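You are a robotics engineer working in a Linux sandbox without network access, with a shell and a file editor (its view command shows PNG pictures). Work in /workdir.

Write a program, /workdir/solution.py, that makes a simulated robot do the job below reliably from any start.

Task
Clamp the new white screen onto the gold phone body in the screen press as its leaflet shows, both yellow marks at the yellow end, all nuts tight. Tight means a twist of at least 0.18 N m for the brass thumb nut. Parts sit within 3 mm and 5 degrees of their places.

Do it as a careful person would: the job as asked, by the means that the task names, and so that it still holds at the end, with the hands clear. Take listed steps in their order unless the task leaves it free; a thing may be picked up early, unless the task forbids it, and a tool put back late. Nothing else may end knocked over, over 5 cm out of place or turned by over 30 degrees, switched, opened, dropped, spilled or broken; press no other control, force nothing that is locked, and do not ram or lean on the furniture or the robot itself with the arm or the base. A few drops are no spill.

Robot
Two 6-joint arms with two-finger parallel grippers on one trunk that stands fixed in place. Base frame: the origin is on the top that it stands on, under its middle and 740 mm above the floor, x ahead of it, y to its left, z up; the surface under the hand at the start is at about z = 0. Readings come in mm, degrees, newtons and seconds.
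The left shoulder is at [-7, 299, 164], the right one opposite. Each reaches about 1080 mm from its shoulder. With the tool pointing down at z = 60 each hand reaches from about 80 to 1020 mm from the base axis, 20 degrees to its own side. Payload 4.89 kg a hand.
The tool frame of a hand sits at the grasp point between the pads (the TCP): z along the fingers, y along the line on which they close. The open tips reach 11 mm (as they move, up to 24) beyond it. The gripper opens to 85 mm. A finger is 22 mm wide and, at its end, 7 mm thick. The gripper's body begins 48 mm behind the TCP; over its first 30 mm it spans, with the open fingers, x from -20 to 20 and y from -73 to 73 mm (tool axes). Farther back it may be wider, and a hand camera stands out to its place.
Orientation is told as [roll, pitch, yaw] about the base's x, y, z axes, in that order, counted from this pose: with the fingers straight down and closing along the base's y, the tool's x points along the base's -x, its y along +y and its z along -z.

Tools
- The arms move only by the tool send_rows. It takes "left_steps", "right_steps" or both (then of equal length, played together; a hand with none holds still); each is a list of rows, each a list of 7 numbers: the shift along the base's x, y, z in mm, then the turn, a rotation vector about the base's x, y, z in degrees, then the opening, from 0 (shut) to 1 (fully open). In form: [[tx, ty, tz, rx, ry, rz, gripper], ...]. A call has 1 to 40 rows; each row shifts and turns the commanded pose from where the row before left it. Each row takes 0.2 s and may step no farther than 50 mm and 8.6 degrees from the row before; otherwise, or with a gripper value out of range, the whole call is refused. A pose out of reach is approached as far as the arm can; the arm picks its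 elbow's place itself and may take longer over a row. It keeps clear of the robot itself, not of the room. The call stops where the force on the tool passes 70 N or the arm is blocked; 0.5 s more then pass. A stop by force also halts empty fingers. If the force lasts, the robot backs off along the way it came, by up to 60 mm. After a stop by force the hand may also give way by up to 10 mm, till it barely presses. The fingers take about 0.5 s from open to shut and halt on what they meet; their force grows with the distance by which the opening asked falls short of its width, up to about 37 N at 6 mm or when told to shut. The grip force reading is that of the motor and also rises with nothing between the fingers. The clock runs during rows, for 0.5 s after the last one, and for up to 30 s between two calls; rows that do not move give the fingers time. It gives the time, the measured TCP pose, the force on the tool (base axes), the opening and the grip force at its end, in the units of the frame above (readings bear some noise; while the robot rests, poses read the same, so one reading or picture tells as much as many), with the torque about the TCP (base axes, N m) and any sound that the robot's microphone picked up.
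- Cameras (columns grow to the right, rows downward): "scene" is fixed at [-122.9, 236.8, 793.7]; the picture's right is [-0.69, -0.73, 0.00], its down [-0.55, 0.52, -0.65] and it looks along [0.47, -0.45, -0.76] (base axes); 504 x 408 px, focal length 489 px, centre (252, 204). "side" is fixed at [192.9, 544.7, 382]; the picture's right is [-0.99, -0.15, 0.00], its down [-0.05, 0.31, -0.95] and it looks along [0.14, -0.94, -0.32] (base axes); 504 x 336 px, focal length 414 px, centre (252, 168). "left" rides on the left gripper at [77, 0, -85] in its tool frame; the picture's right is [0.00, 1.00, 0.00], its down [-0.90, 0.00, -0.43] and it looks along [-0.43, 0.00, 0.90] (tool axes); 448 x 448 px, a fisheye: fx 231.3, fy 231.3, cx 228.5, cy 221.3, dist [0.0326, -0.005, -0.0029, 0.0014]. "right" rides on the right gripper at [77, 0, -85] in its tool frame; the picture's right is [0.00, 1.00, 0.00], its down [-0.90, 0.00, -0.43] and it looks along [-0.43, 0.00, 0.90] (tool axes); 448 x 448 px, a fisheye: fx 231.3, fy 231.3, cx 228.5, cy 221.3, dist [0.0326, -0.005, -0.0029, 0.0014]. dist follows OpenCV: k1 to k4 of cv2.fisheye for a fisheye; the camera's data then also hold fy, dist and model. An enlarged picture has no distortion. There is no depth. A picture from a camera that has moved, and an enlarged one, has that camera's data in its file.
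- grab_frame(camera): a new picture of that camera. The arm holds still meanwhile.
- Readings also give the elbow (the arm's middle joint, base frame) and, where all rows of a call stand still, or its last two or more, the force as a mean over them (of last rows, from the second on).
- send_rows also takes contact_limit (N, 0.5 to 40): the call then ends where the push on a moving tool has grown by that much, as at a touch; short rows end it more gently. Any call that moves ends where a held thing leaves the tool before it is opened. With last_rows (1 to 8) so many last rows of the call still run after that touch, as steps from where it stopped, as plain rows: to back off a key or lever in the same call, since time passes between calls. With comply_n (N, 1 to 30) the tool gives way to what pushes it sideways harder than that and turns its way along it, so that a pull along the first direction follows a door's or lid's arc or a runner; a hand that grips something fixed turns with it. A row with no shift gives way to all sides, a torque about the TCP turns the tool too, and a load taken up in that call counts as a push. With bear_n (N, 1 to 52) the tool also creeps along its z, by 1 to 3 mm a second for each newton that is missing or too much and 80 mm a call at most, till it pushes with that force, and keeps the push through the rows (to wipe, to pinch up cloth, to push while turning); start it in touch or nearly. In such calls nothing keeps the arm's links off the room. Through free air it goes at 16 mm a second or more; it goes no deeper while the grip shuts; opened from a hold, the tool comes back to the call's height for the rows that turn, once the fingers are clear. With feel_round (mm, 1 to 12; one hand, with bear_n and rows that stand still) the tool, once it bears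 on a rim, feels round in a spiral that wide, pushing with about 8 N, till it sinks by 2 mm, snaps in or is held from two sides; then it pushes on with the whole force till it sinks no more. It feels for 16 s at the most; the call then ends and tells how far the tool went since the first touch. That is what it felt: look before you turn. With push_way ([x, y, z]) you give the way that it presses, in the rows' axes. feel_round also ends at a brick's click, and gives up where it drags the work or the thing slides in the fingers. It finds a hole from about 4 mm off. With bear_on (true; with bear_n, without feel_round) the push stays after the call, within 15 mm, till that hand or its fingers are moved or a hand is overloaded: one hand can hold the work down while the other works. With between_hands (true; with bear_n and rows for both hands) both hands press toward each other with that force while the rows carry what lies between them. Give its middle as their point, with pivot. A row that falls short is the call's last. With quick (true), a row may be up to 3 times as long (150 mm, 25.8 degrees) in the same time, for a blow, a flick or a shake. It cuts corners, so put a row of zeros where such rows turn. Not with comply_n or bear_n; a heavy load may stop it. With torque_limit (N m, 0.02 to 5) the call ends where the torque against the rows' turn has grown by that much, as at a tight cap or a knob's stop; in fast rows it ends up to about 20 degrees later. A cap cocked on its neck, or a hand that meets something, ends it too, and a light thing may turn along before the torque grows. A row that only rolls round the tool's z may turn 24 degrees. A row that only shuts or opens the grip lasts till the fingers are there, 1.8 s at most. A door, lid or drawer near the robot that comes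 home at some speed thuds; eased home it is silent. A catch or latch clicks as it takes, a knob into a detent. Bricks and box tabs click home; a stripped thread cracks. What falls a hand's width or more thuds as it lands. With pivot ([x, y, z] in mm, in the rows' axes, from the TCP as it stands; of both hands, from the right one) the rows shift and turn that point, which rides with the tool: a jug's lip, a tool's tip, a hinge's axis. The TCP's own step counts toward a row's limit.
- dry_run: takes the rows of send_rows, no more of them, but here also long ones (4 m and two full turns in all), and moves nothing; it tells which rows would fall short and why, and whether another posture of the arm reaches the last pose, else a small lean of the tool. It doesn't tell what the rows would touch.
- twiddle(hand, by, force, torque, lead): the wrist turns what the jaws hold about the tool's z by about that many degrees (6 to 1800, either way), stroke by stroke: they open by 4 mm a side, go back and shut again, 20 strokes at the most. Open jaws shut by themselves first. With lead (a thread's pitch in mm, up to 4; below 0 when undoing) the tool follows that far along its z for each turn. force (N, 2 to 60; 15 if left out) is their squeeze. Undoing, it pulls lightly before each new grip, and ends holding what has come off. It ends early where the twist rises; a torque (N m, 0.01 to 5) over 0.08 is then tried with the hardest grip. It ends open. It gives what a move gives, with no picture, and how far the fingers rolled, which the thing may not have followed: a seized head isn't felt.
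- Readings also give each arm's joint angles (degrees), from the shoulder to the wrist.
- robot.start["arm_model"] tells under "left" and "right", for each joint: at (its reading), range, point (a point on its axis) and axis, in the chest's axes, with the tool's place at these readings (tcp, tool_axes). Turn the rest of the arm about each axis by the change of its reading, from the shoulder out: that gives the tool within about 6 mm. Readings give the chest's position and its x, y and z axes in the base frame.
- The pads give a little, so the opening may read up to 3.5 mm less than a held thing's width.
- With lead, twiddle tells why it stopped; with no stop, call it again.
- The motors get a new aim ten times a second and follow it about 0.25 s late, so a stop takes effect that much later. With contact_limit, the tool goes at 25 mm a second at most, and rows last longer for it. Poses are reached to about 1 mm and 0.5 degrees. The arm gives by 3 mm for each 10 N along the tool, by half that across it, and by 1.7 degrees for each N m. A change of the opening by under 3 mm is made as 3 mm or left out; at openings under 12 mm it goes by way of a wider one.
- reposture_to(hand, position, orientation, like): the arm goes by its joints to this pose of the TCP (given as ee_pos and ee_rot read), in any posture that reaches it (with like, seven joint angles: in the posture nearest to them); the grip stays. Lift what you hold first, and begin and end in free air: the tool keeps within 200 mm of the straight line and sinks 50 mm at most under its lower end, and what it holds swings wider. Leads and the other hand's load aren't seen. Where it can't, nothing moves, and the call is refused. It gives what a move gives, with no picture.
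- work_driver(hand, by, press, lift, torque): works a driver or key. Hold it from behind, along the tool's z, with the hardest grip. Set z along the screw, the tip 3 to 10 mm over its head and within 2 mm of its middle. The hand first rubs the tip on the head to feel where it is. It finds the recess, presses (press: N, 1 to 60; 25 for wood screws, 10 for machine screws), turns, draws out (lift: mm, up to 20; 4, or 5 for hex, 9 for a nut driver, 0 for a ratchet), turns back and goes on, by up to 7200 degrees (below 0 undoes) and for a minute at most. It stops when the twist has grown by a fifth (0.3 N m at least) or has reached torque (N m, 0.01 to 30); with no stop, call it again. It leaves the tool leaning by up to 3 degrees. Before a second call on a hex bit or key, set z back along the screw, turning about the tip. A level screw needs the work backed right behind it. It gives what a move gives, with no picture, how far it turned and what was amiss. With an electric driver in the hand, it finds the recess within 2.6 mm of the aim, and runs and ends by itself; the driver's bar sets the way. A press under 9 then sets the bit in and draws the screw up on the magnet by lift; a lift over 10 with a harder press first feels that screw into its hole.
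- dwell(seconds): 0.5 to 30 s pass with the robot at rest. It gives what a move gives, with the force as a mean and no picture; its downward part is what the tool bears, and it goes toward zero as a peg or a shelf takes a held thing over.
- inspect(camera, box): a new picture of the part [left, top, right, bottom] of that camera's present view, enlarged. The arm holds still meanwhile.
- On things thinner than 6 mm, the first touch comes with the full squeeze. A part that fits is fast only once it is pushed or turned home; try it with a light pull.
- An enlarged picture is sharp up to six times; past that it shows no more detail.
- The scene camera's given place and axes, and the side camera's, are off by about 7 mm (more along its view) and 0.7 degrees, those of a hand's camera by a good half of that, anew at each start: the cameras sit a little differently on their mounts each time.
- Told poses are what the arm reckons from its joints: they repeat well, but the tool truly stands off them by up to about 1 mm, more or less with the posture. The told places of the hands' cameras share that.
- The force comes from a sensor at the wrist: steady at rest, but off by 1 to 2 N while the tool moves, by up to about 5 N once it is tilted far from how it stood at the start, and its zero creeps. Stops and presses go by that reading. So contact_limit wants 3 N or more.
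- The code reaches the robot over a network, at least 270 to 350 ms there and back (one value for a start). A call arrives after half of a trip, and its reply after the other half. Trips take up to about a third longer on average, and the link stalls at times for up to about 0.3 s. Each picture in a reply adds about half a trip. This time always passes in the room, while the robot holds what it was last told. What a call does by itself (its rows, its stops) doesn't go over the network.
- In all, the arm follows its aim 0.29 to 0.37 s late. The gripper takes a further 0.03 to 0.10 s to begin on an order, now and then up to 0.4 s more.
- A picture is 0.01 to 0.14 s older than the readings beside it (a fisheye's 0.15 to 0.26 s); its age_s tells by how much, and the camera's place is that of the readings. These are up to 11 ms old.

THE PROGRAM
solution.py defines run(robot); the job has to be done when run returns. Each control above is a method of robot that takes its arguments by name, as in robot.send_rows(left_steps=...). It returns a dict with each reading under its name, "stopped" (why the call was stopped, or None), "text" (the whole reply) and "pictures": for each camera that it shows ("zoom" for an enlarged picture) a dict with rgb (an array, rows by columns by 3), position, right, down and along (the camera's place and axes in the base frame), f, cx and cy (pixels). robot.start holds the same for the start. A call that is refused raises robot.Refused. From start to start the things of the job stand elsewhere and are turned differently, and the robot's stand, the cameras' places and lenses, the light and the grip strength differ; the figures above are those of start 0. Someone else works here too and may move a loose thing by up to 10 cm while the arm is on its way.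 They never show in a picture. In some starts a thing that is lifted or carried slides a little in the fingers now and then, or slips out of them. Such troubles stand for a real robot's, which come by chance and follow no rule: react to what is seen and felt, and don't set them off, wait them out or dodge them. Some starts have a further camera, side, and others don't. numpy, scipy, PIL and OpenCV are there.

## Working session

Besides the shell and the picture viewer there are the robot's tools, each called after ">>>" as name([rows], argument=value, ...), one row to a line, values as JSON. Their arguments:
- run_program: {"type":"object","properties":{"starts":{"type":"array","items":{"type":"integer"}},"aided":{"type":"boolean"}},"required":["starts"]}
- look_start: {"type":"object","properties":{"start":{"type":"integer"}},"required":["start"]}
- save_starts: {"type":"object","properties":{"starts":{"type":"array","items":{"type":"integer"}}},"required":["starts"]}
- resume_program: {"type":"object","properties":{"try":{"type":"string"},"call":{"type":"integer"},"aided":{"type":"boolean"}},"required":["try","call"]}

Start 0 reads:
time: 0.0
left_ee_pos: [560.8, -9.1, 306.0]
left_ee_rot: [0.1, 0.0, 0.1]
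left_ft_force: [0.0, 0.0, 0.0]
left_wrist_torque: [0.0, 0.0, 0.0]
left_width: 85.2
left_grasp_force: 0.0
left_joint angles: [28.9, 21.3, 0.0, 70.4, 91.7, 90.1, 29.0]
left_elbow: [192.0, 339.2, 560.0]
right_ee_pos: [284.2, -763.0, 368.5]
right_ee_rot: [0.1, -0.1, -0.1]
right_ft_force: [0.0, 0.0, 0.0]
right_wrist_torque: [0.0, 0.0, 0.0]
right_width: 85.2
right_grasp_force: 0.1
right_joint angles: [-76.0, -14.1, 0.0, 99.0, 84.9, 89.9, -75.9]
right_elbow: [41.9, -317.9, 575.9]
chest position: [0.2, 0.1, 163.9]
chest axes: [[1.0, 0.0004, 0.0], [-0.0004, 1.0, 0.0], [0.0, 0.0, 1.0]]
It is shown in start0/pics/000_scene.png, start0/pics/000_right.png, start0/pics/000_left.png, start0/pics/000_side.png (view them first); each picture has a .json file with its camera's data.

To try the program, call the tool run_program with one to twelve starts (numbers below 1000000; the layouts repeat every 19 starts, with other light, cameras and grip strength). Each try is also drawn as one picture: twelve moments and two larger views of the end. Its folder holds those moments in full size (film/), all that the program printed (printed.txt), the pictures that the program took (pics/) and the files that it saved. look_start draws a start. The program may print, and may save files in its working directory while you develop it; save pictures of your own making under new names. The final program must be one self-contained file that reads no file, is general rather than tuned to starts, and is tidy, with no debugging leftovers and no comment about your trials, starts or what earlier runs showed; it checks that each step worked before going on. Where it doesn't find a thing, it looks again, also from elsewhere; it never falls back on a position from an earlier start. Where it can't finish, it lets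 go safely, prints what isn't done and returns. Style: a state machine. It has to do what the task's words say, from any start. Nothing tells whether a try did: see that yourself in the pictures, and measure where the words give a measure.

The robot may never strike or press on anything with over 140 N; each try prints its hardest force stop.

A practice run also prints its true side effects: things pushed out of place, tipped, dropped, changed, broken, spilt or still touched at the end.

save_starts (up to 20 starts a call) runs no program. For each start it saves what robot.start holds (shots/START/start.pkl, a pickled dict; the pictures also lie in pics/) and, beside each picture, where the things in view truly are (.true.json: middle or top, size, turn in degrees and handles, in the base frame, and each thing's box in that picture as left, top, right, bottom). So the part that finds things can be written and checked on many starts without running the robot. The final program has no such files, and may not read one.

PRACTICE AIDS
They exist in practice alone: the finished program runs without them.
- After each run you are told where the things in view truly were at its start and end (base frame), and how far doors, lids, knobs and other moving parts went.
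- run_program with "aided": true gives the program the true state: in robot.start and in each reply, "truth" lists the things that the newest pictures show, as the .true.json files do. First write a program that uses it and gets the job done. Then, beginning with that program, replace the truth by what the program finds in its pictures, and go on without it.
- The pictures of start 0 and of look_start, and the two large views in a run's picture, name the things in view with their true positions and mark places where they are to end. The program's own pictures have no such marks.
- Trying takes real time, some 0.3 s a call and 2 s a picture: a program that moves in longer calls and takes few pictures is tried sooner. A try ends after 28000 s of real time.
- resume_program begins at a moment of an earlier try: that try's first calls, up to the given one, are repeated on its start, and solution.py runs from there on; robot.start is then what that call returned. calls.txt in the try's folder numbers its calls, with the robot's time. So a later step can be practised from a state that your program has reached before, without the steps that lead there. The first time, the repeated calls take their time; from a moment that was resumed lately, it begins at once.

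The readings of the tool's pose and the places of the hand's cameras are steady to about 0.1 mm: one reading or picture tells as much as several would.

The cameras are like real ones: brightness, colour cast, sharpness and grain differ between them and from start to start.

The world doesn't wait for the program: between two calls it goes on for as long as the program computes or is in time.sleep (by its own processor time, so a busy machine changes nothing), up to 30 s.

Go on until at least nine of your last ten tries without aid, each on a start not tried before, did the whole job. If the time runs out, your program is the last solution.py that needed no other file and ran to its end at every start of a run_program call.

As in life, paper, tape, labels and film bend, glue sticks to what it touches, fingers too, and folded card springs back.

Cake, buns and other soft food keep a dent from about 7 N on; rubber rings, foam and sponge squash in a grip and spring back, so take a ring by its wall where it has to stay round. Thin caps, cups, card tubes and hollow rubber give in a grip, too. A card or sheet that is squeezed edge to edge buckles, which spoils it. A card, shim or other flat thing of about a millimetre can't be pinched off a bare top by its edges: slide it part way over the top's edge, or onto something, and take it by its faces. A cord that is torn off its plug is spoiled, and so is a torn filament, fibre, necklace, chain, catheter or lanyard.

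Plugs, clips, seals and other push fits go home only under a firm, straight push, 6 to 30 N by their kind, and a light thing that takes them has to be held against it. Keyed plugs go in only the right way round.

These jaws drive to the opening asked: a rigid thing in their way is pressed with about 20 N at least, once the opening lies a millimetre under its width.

```bash
cd /workdir; ls -laR . | head -60; for f in start0/pics/*.json; do echo $f; cat $f; echo; done; nproc; free -g; python3 -c "import cv2, scipy, numpy, sys; print(cv2.__version__, scipy.__version__, numpy.__version__, sys.version)"; pip list 2>/dev/null
```

```text
.:
total 16
drwxr-xr-x  4 agent agent 4096 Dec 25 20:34 .
drwxr-xr-x 22 root  root  4096 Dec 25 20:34 ..
drwxr-xr-x  2 agent agent 4096 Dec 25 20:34 pics
drwxr-xr-x  3 agent agent 4096 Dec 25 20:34 start0

./pics:
total 8
drwxr-xr-x 2 agent agent 4096 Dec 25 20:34 .
drwxr-xr-x 4 agent agent 4096 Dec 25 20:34 ..

./start0:
total 12
drwxr-xr-x 3 agent agent 4096 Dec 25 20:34 .
drwxr-xr-x 4 agent agent 4096 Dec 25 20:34 ..
drwxr-xr-x 2 agent agent 4096 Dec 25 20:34 pics

./start0/pics:
total 1264
drwxr-xr-x 2 agent agent   4096 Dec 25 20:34 .
drwxr-xr-x 3 agent agent   4096 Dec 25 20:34 ..
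-rw-r--r-- 1 agent agent    263 Jan  1  1970 000_left.json
-rw-r--r-- 1 agent agent 333406 Jan  1  1970 000_left.png
-rw-r--r-- 1 agent agent    268 Jan  1  1970 000_right.json
-rw-r--r-- 1 agent agent 247137 Jan  1  1970 000_right.png
-rw-r--r-- 1 agent agent    196 Jan  1  1970 000_scene.json
-rw-r--r-- 1 agent agent 381012 Jan  1  1970 000_scene.png
-rw-r--r-- 1 agent agent    194 Jan  1  1970 000_side.json
-rw-r--r-- 1 agent agent 296559 Jan  1  1970 000_side.png
start0/pics/000_left.json
{"position": [483.9, -9.0, 390.7], "right": [-0.0017, 1.0, 0.0016], "down": [0.9024, 0.001, 0.431], "along": [0.431, 0.0021, -0.9024], "f": 231.3, "cx": 228.5, "cy": 221.3, "fy": 231.3, "dist": [0.0326, -0.005, -0.0029, 0.0014], "model": "fisheye", "age_s": 0.21}
start0/pics/000_right.json
{"position": [207.2, -761.6, 454.5], "right": [0.0012, 1.0, 0.0008], "down": [0.9018, -0.0014, 0.4322], "along": [0.4322, 0.0003, -0.9018], "f": 231.3, "cx": 228.5, "cy": 221.3, "fy": 231.3, "dist": [0.0326, -0.005, -0.0029, 0.0014], "model": "fisheye", "age_s": 0.17}
start0/pics/000_scene.json
{"position": [-122.9, 236.8, 793.7], "right": [-0.687, -0.7266, 0.0], "down": [-0.5501, 0.5201, -0.6533], "along": [0.4747, -0.4488, -0.7571], "f": 489.1, "cx": 252.0, "cy": 204.0, "age_s": 0.057}
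start0/pics/000_side.json
{"position": [192.9, 544.7, 382.0], "right": [-0.9885, -0.1515, 0.0], "down": [-0.048, 0.313, -0.9485], "along": [0.1437, -0.9376, -0.3167], "f": 414.3, "cx": 252.0, "cy": 168.0, "age_s": 0.085}
2
               total        used        free      shared  buff/cache   available
Mem:               3           0           3           0           0           3
Swap:              0           0           0
4.12.0 1.16.1 2.3.5 3.13.15 (main, Aug  5 2026, 12:25:43) [GCC 15.3.0]
```

View /workdir/start0/pics/000_scene.png

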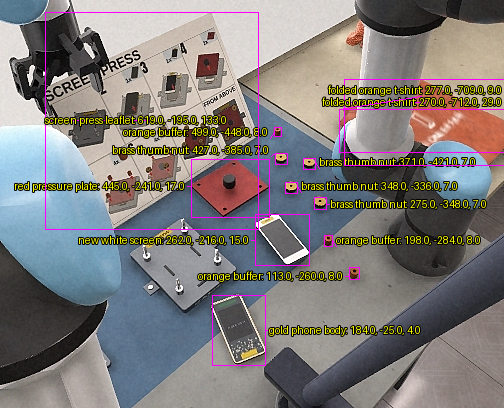

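View /workdir/start0/pics/000_right.png

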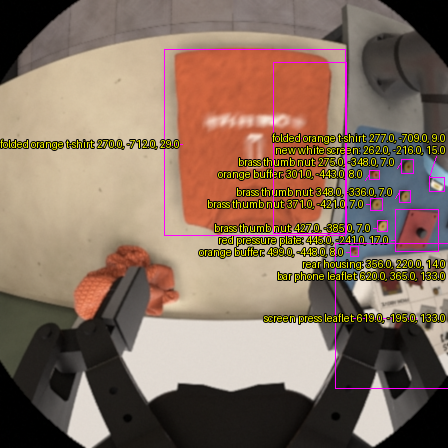

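View /workdir/start0/pics/000_left.png

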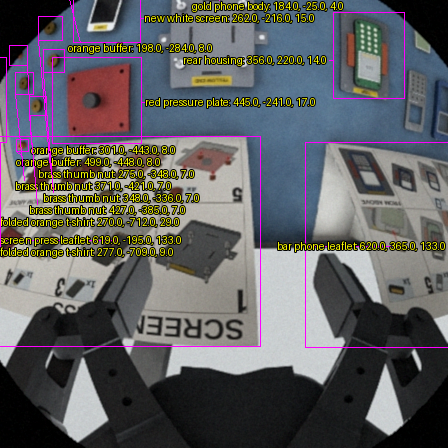

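View /workdir/start0/pics/000_side.png

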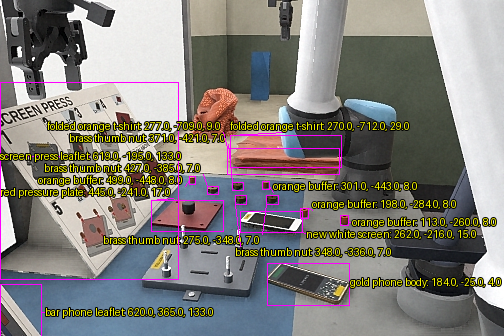

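>>> save_starts(starts=[0,1,2,3,4,5,6,7,8,9,10,11,12,13,14,15,16,17,18])

```text
shots/0: start.pkl, pics/000_scene.true.json, pics/000_right.true.json, pics/000_left.true.json, pics/000_side.true.json
shots/1: start.pkl, pics/000_scene.true.json, pics/000_right.true.json, pics/000_left.true.json, pics/000_side.true.json
shots/2: start.pkl, pics/000_scene.true.json, pics/000_right.true.json, pics/000_left.true.json, pics/000_side.true.json
shots/3: start.pkl, pics/000_scene.true.json, pics/000_right.true.json, pics/000_left.true.json, pics/000_side.true.json
shots/4: start.pkl, pics/000_scene.true.json, pics/000_right.true.json, pics/000_left.true.json, pics/000_side.true.json
shots/5: start.pkl, pics/000_scene.true.json, pics/000_right.true.json, pics/000_left.true.json, pics/000_side.true.json
shots/6: start.pkl, pics/000_scene.true.json, pics/000_right.true.json, pics/000_left.true.json, pics/000_side.true.json
shots/7: start.pkl, pics/000_scene.true.json, pics/000_right.true.json, pics/000_left.true.json, pics/000_side.true.json
shots/8: start.pkl, pics/000_scene.true.json, pics/000_right.true.json, pics/000_left.true.json, pics/000_side.true.json
shots/9: start.pkl, pics/000_scene.true.json, pics/000_right.true.json, pics/000_left.true.json, pics/000_side.true.json
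shots/10: start.pkl, pics/000_scene.true.json, pics/000_right.true.json, pics/000_left.true.json, pics/000_side.true.json
shots/11: start.pkl, pics/000_scene.true.json, pics/000_right.true.json, pics/000_left.true.json, pics/000_side.true.json
shots/12: start.pkl, pics/000_scene.true.json, pics/000_right.true.json, pics/000_left.true.json, pics/000_side.true.json
shots/13: start.pkl, pics/000_scene.true.json, pics/000_right.true.json, pics/000_left.true.json, pics/000_side.true.json
shots/14: start.pkl, pics/000_scene.true.json, pics/000_right.true.json, pics/000_left.true.json, pics/000_side.true.json
shots/15: start.pkl, pics/000_scene.true.json, pics/000_right.true.json, pics/000_left.true.json, pics/000_side.true.json
shots/16: start.pkl, pics/000_scene.true.json, pics/000_right.true.json, pics/000_left.true.json, pics/000_side.true.json
shots/17: start.pkl, pics/000_scene.true.json, pics/000_right.true.json, pics/000_left.true.json, pics/000_side.true.json
shots/18: start.pkl, pics/000_scene.true.json, pics/000_right.true.json, pics/000_left.true.json, pics/000_side.true.json
```

```bash
cd /workdir; cat > solution.py <<'EOF'
def run(robot):
    r = robot.inspect(camera="scene", box=[40, 5, 270, 235])
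    print(r["text"])
    r = robot.inspect(camera="scene", box=[120, 200, 250, 330])
    r = robot.inspect(camera="scene", box=[190, 120, 370, 300])
    r = robot.inspect(camera="left", box=[0, 130, 270, 350])
    print(r.keys())
    print(r["pictures"]["zoom"].keys(), r["pictures"]["zoom"]["rgb"].shape)
    print(robot.start.keys())
    print(robot.start["arm_model"])
    print(robot.start["text"])
    print(robot.start["truth"])
    print(dir(robot))
EOF
```

```text
(no output)
```

>>> run_program(starts=[0], aided=true)

```text
start 0: the program ran to its end; ended at 2 s after 4 calls; force stops 0; side effects: none; picture: runs/002_start0/film.png
truly, at the start (base frame, mm): gold phone body middle [184.0, -25.0, 4.0], turned 69.0 degrees; new white screen middle [262.0, -216.0, 15.0], turned -102.0 degrees; red pressure plate middle [445.0, -241.0, 17.0], turned -3.0 degrees; orange buffer middle [113.0, -260.0, 8.0], turned 50.0 degrees; orange buffer middle [301.0, -443.0, 8.0], turned -139.0 degrees; orange buffer middle [499.0, -448.0, 8.0], turned -133.0 degrees; orange buffer middle [198.0, -284.0, 8.0], turned -59.0 degrees; brass thumb nut middle [275.0, -348.0, 7.0], turned 87.0 degrees; brass thumb nut middle [371.0, -421.0, 7.0], turned 67.0 degrees; brass thumb nut middle [348.0, -336.0, 7.0], turned 21.0 degrees; brass thumb nut middle [427.0, -385.0, 7.0], turned -118.0 degrees; screen press leaflet middle [619.0, -195.0, 133.0], turned -90.0 degrees; folded orange t-shirt middle [270.0, -712.0, 29.0], turned -89.0 degrees; folded orange t-shirt middle [277.0, -709.0, 9.0], turned -91.0 degrees; rear housing middle [356.0, 220.0, 14.0], turned -90.0 degrees; bar phone leaflet middle [620.0, 365.0, 133.0], turned -90.0 degrees
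truly, at the end (base frame, mm): gold phone body middle [184.0, -25.0, 4.0], turned 69.0 degrees; new white screen middle [262.0, -216.0, 15.0], turned -102.0 degrees; red pressure plate middle [445.0, -241.0, 17.0], turned -3.0 degrees; orange buffer middle [113.0, -260.0, 8.0], turned 50.0 degrees; orange buffer middle [301.0, -443.0, 8.0], turned -139.0 degrees; orange buffer middle [499.0, -448.0, 8.0], turned -133.0 degrees; orange buffer middle [198.0, -284.0, 8.0], turned -59.0 degrees; brass thumb nut middle [275.0, -348.0, 7.0], turned 87.0 degrees; brass thumb nut middle [371.0, -421.0, 7.0], turned 67.0 degrees; brass thumb nut middle [348.0, -336.0, 7.0], turned 21.0 degrees; brass thumb nut middle [427.0, -385.0, 7.0], turned -118.0 degrees; screen press leaflet middle [619.0, -195.0, 133.0], turned -90.0 degrees; folded orange t-shirt middle [270.0, -712.0, 29.0], turned -89.0 degrees; folded orange t-shirt middle [277.0, -709.0, 9.0], turned -91.0 degrees; rear housing middle [356.0, 220.0, 14.0], turned -90.0 degrees; bar phone leaflet middle [620.0, 365.0, 133.0], turned -90.0 degrees
ilt': 0, 'foot_top_z': [13.0, 16.0]}, {'name': 'red pressure plate', 'centre': [445.0, -241.0, 17.0], 'size': [116.0, 128.0, 33.0], 'yaw': -3.0, 'tilt': 0, 'foot_top_z': [0.0, 33.0]}, {'name': 'orange buffer', 'centre': [113.0, -260.0, 8.0], 'size': [16.0, 16.0, 16.0], 'yaw': 50.0, 'tilt': 0, 'foot_top_z': [0.0, 16.0]}, {'name': 'orange buffer', 'centre': [301.0, -443.0, 8.0], 'size': [16.0, 16.0, 16.0], 'yaw': -139.0, 'tilt': 0, 'foot_top_z': [0.0, 16.0]}, {'name': 'orange buffer', 'centre': [499.0, -448.0, 8.0], 'size': [16.0, 16.0, 16.0], 'yaw': -133.0, 'tilt': 0, 'foot_top_z': [0.0, 16.0]}, {'name': 'orange buffer', 'centre': [198.0, -284.0, 8.0], 'size': [16.0, 16.0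, 16.0], 'yaw': -59.0, 'tilt': 0, 'foot_top_z': [0.0, 16.0]}, {'name': 'brass thumb nut', 'centre': [275.0, -348.0, 7.0], 'size': [25.0, 25.0, 14.0], 'yaw': 87.0, 'tilt': 0, 'foot_top_z': [0.0, 14.0]}, {'name': 'brass thumb nut', 'centre': [371.0, -421.0, 7.0], 'size': [25.0, 25.0, 14.0], 'yaw': 67.0, 'tilt': 0, 'foot_top_z': [0.0, 14.0]}, {'name': 'brass thumb nut', 'centre': [348.0, -336.0, 7.0], 'size': [25.0, 25.0, 14.0], 'yaw': 21.0, 'tilt': 0, 'foot_top_z': [0.0, 14.0]}, {'name': 'brass thumb nut', 'centre': [427.0, -385.0, 7.0], 'size': [25.0, 25.0, 14.0], 'yaw': -118.0, 'tilt': 0, 'foot_top_z': [0.0, 14.0]}, {'name': 'screen press leaflet', 'centre': [619.0, -195.0, 133.0], 'size': [420.0, 193.0, 265.0], 'yaw': -90.0, 'tilt': 0, 'foot_top_z': [0.0, 265.0]}, {'name': 'folded orange t-shirt', 'centre': [270.0, -712.0, 29.0], 'size': [286.0, 372.0, 20.0], 'yaw': -89.0, 'tilt': 0, 'foot_top_z': [16.0, 41.0]}, {'name': 'folded orange t-shirt', 'centre': [277.0, -709.0, 9.0], 'size': [286.0, 372.0, 20.0], 'yaw': -91.0, 'tilt': 0, 'foot_top_z': [-4.0, 22.0]}, {'name': 'rear housing', 'centre': [356.0, 220.0, 14.0], 'size': [56.0, 126.0, 11.0], 'yaw': -90.0, 'tilt': 0, 'foot_top_z': [8.0, 19.0]}, {'name': 'bar phone leaflet', 'centre': [620.0, 365.0, 133.0], 'size': [420.0, 193.0, 265.0], 'yaw': -90.0, 'tilt': 0, 'foot_top_z': [0.0, 265.0]}]
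['Refused', '__class__', '__delattr__', '__dict__', '__dir__', '__doc__', '__eq__', '__firstlineno__', '__format__', '__ge__', '__getattr__', '__getattribute__', '__getstate__', '__gt__', '__hash__', '__init__', '__init_subclass__', '__le__', '__lt__', '__module__', '__ne__', '__new__', '__reduce__', '__reduce_ex__', '__repr__', '__setattr__', '__sizeof__', '__static_attributes__', '__str__', '__subclasshook__', '__weakref__', '_answer', '_n', 'start']
```

```bash
cd /workdir; ls -R runs; cat runs/002_start0/printed.txt | cut -c1-3500; cat runs/002_start0/calls.txt; cat shots/0/pics/000_scene.true.json
```

```text
runs:
002_start0

runs/002_start0:
calls.txt
film
film.png
pics
printed.txt
solution.py

runs/002_start0/film:
00_0s.png
01_0s.png
02_0s.png
03_0s.png
04_0s.png
05_0s.png
06_2s.png
07_2s.png
08_2s.png
09_2s.png
10_2s.png
11_2s.png

runs/002_start0/pics:
000_left.json
000_left.png
000_right.json
000_right.png
000_scene.json
000_scene.png
000_side.json
000_side.png
001_zoom.json
001_zoom.png
002_zoom.json
002_zoom.png
003_zoom.json
003_zoom.png
004_zoom.json
004_zoom.png
1.77 times; it has an f, cx and cy of its own
dict_keys(['stopped', 'text', '1.01 times; it has an f, cx and cy of its own', 'truth', 'pictures'])
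dict_keys(['position', 'right', 'down', 'along', 'f', 'cx', 'cy', 'age_s', 'rgb']) (448, 448, 3)
dict_keys(['stopped', 'text', 'time', 'left_ee_pos', 'left_ee_rot', 'left_ft_force', 'left_wrist_torque', 'left_width', 'left_grasp_force', 'left_joint angles', 'left_elbow', 'right_ee_pos', 'right_ee_rot', 'right_ft_force', 'right_wrist_torque', 'right_width', 'right_grasp_force', 'right_joint angles', 'right_elbow', 'chest position', 'chest axes', 'truth', 'pictures', 'arm_model'])
{'left': {'at': [28.92, 21.3, 0.0, 70.44, 91.69, 90.1, 28.98], 'range': [[-170.0, 170.0], [-95.0, 112.0], [0.0, 0.0], [2.0, 164.0], [-66.0, 273.0], [-170.0, 170.0], [-175.0, 175.0]], 'point': [[60.0, 420.0, 0.0], [-6.7, 299.2, 0.0], [-6.7, 299.2, 0.0], [191.7, 339.2, 396.0], [534.7, 149.7, 384.1], [473.3, 38.6, 384.1], [560.8, -9.6, 284.0]], 'axis': [[0.0, 0.0, -1.0], [0.4836, 0.8753, 0.0], [0.0, 0.0, 0.0], [0.4836, 0.8753, 0.0], [-0.4836, -0.8753, 0.0], [0.8753, -0.4836, -0.0009], [0.0, -0.0019, 1.0]], 'slides': [False, False, False, False, False, False, False], 'tcp': [560.8, -9.3, 142.0], 'tool_axes': [[-1.0, -0.0009, 0.0], [-0.0009, 1.0, 0.0019], [0.0, 0.0019, -1.0]]}, 'right': {'at': [-76.0, -14.07, 0.0, 99.01, 84.91, 89.91, -75.85], 'range': [[-170.0, 170.0], [-95.0, 112.0], [0.0, 0.0], [2.0, 164.0], [-66.0, 273.0], [-170.0, 170.0], [-175.0, 175.0]], 'point': [[60.0, -420.0, 0.0], [193.9, -386.6, 0.0], [193.9, -386.6, 0.0], [41.8, -318.1, 412.3], [136.3, -696.9, 446.8], [259.5, -666.2, 446.8], [283.8, -763.1, 346.8]], 'axis': [[0.0, 0.0, 1.0], [0.9703, 0.242, 0.0], [0.0, 0.0, 0.0], [0.9703, 0.242, 0.0], [-0.9703, -0.242, 0.0], [-0.242, 0.9703, 0.0007], [0.0013, 0.001, -1.0]], 'slides': [False, False, False, False, False, False, False], 'tcp': [284.0, -763.0, 204.7], 'tool_axes': [[-1.0, 0.0025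, -0.0013], [0.0025, 1.0, 0.001], [0.0013, 0.001, -1.0]]}}
time: 0.0
left_ee_pos: [560.8, -9.1, 306.0]
left_ee_rot: [0.1, 0.0, 0.1]
left_ft_force: [0.0, 0.0, 0.0]
left_wrist_torque: [0.0, 0.0, 0.0]
left_width: 85.2
left_grasp_force: 0.0
left_joint angles: [28.9, 21.3, 0.0, 70.4, 91.7, 90.1, 29.0]
left_elbow: [192.0, 339.2, 560.0]
right_ee_pos: [284.2, -763.0, 368.5]
right_ee_rot: [0.1, -0.1, -0.1]
right_ft_force: [0.0, 0.0, 0.0]
right_wrist_torque: [0.0, 0.0, 0.0]
right_width: 85.2
right_grasp_force: 0.1
right_joint angles: [-76.0, -14.1, 0.0, 99.0, 84.9, 89.9, -75.9]
right_elbow: [41.9, -317.9, 575.9]
chest position: [0.2, 0.1, 163.9]
chest axes: [[1.0, 0.0004, 0.0], [-0.0004, 1.0, 0.0], [0.0, 0.0, 1.0]]
[{'name': 'gold phone body', 'centre': [184.0, -25.0, 4.0], 'size': [58.0, 122.0, 7.0], 'yaw': 69.0, 'tilt': 0, 'foot_top_z': [0.0, 7.0]}, {'name': 'new white screen', 'centre': [262.0, -216.0, 15.0], 'size': [55.0, 119.0, 3.0], 'yaw': -102.0, 'tilt': 0, 'foot_top_z': [13.0, 16.0]}, {'name': 'red pressure plate', 'centre': [445.0, -241.0, 17.0], 'size': [116.0, 128.0, 33.0], 'yaw': -3.0, 'tilt': 0, 'foot_top_z': [0.0, 33.0]}, {'name': 'orange buffer', 'centre': [113.0, -260.0, 8.0], 'size': [16.0, 16.0, 16.0], 'yaw': 50.0, 'tilt': 0, 'foot_top_z': [0.0, 16.0]}, {'name': 'orange buffer', 'centre': [301.0, -443.0, 8.0], 'size': [16.0, 16.0, 16.0], 'yaw': -139.0, 'tilt': 0, 'foot_top_z': [0.0, 16.0]}, {'name': 'orange buffer', 'centre': [499.0, -448.0, 8.0], 'size': [16.0, 16.0, 16.0], 'yaw': -133.0, 'tilt': 0, 'foot_top_z': [0.0, 16.0]}, {'name': 'orange buffer', 'centre': [198.0, -284.0, 8.0], 'size': [16.0, 16.0, 16.0], 'yaw': -59.0, 'tilt': 0, 'foot_top_z': [0.0, 16.0]}, {'name': 'brass thumb nut', 'centre': [275.0, -348.0, 7.0], 'size': [25.0, 25.0, 14.0], 'yaw': 87.0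, 'tilt': 0, 'foot_top_z': [0.0, 14.0]}, {'name': 'brass thumb nut', 'centre': [371.0, -421.0, 7.0], 'size': [25.0, 25.0, 14.0], 'yaw': 67.0, 'tilt': 0, 'foot_top_z': [0.0, 14.0]}, {'name': 'brass thumb nut', 'centre': [348.0, -336.0, 7.0], 'size': [25.0, 25.0, 14.0], 'yaw': 21.0, 'tilt': 0, 'foot_top_z': [0.0, 14.0]}, {'name': 'brass thumb nut', 'centre': [427.0, -385.0, 7.0], 'size': [25.0, 25.0, 14.0], 'yaw': -118.0, 'tilt': 0, 'foot_top_z': [0.0, 14.0]}, {'name': 'screen press leaflet', 'centre': [619.0, -195.0, 133.0], 'size': [420.0, 193.0, 265.0], 'yaw': -90.0, 'tilt': 0, 'foot_top_z': [0.0, 265.0]}, {'name': 'folded orange t-shirt', 'centre': [270.0, -712.0, 29.0], 'size': [286.0, 372.0, 20.0], 'yaw': -89.0, 'tilt': 0, 'foot_top_z': [16.0, 41.0]}, {'name': 'folded orange t-shirt', 'centre': [277.0, -709.0, 9.0], 'size': [286.0, 372.0, 20.0], 'yaw': -91.0, 'tilt': 0, 'foot_top_z': [-4.0, 22.0]}, {'name': 'rear housing', 'centre': [356.0, 220.0, 14.0], 'size': [56.0, 126.0, 11.0], 'yaw': -90.0, 'tilt': 0, 'foot_top_z': [8.0, 19.0]}, {'name': 'bar phone leaflet', 'centre': [620.0, 365.0, 133.0], 'size': [420.0, 193.0, 265.0], 'yaw': -90.0, 'tilt': 0, 'foot_top_z': [0.0, 265.0]}]
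['Refused', '__class__', '__delattr__', '__dict__', '__dir__', '__doc__', '__eq__', '__firstlineno__', '__format__', '__ge__', '__getattr__', '__getattribute__', '__getstate__', '__gt__', '__hash__', '__init__', '__init_subclass__', '__le__', '__lt__', '__module__', '__ne__', '__new__', '__reduce__', '__reduce_ex__', '__repr__', '__setattr__', '__sizeof__', '__static_attributes__', '__str__', '__subclasshook__', '__weakref__', '_answer', '_n', 'start']
1 0.2 s inspect
2 0.7 s inspect
3 1.2 s inspect
4 1.7 s inspect
{"time_s": 0.0, "things": [{"name": "gold phone body", "centre": [184.0, -25.0, 4.0], "size": [58.0, 122.0, 7.0], "yaw": 69.0, "tilt": 0, "foot_top_z": [0.0, 7.0], "box": [212, 295, 265, 365]}, {"name": "new white screen", "centre": [262.0, -216.0, 15.0], "size": [55.0, 119.0, 3.0], "yaw": -102.0, "tilt": 0, "foot_top_z": [13.0, 16.0], "box": [255, 214, 309, 265]}, {"name": "red pressure plate", "centre": [445.0, -241.0, 17.0], "size": [116.0, 128.0, 33.0], "yaw": -3.0, "tilt": 0, "foot_top_z": [0.0, 33.0], "box": [191, 159, 269, 217]}, {"name": "orange buffer", "centre": [113.0, -260.0, 8.0], "size": [16.0, 16.0, 16.0], "yaw": 50.0, "tilt": 0, "foot_top_z": [0.0, 16.0], "box": [349, 267, 359, 279]}, {"name": "orange buffer", "centre": [301.0, -443.0, 8.0], "size": [16.0, 16.0, 16.0], "yaw": -139.0, "tilt": 0, "foot_top_z": [0.0, 16.0]}, {"name": "orange buffer", "centre": [499.0, -448.0, 8.0], "size": [16.0, 16.0, 16.0], "yaw": -133.0, "tilt": 0, "foot_top_z": [0.0, 16.0], "box": [274, 127, 281, 136]}, {"name": "orange buffer", "centre": [198.0, -284.0, 8.0], "size": [16.0, 16.0, 16.0], "yaw": -59.0, "tilt": 0, "foot_top_z": [0.0, 16.0], "box": [324, 235, 332, 246]}, {"name": "brass thumb nut", "centre": [275.0, -348.0, 7.0], "size": [25.0, 25.0, 14.0], "yaw":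 87.0, "tilt": 0, "foot_top_z": [0.0, 14.0], "box": [314, 197, 326, 209]}, {"name": "brass thumb nut", "centre": [371.0, -421.0, 7.0], "size": [25.0, 25.0, 14.0], "yaw": 67.0, "tilt": 0, "foot_top_z": [0.0, 14.0], "box": [303, 158, 315, 169]}, {"name": "brass thumb nut", "centre": [348.0, -336.0, 7.0], "size": [25.0, 25.0, 14.0], "yaw": 21.0, "tilt": 0, "foot_top_z": [0.0, 14.0], "box": [285, 182, 297, 193]}, {"name": "brass thumb nut", "centre": [427.0, -385.0, 7.0], "size": [25.0, 25.0, 14.0], "yaw": -118.0, "tilt": 0, "foot_top_z": [0.0, 14.0], "box": [275, 153, 287, 164]}, {"name": "screen press leaflet", "centre": [619.0, -195.0, 133.0], "size": [420.0, 193.0, 265.0], "yaw": -90.0, "tilt": 0, "foot_top_z": [0.0, 265.0], "box": [45, 12, 258, 229]}, {"name": "folded orange t-shirt", "centre": [270.0, -712.0, 29.0], "size": [286.0, 372.0, 20.0], "yaw": -89.0, "tilt": 0, "foot_top_z": [16.0, 41.0], "box": [344, 79, 504, 165]}, {"name": "folded orange t-shirt", "centre": [277.0, -709.0, 9.0], "size": [286.0, 372.0, 20.0], "yaw": -91.0, "tilt": 0, "foot_top_z": [-4.0, 22.0], "box": [339, 109, 504, 152]}, {"name": "rear housing", "centre": [356.0, 220.0, 14.0], "size": [56.0, 126.0, 11.0], "yaw": -90.0, "tilt": 0, "foot_top_z": [8.0, 19.0]}, {"name": "bar phone leaflet", "centre": [620.0, 365.0, 133.0], "size": [420.0, 193.0, 265.0], "yaw": -90.0, "tilt": 0, "foot_top_z": [0.0, 265.0]}]}
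```

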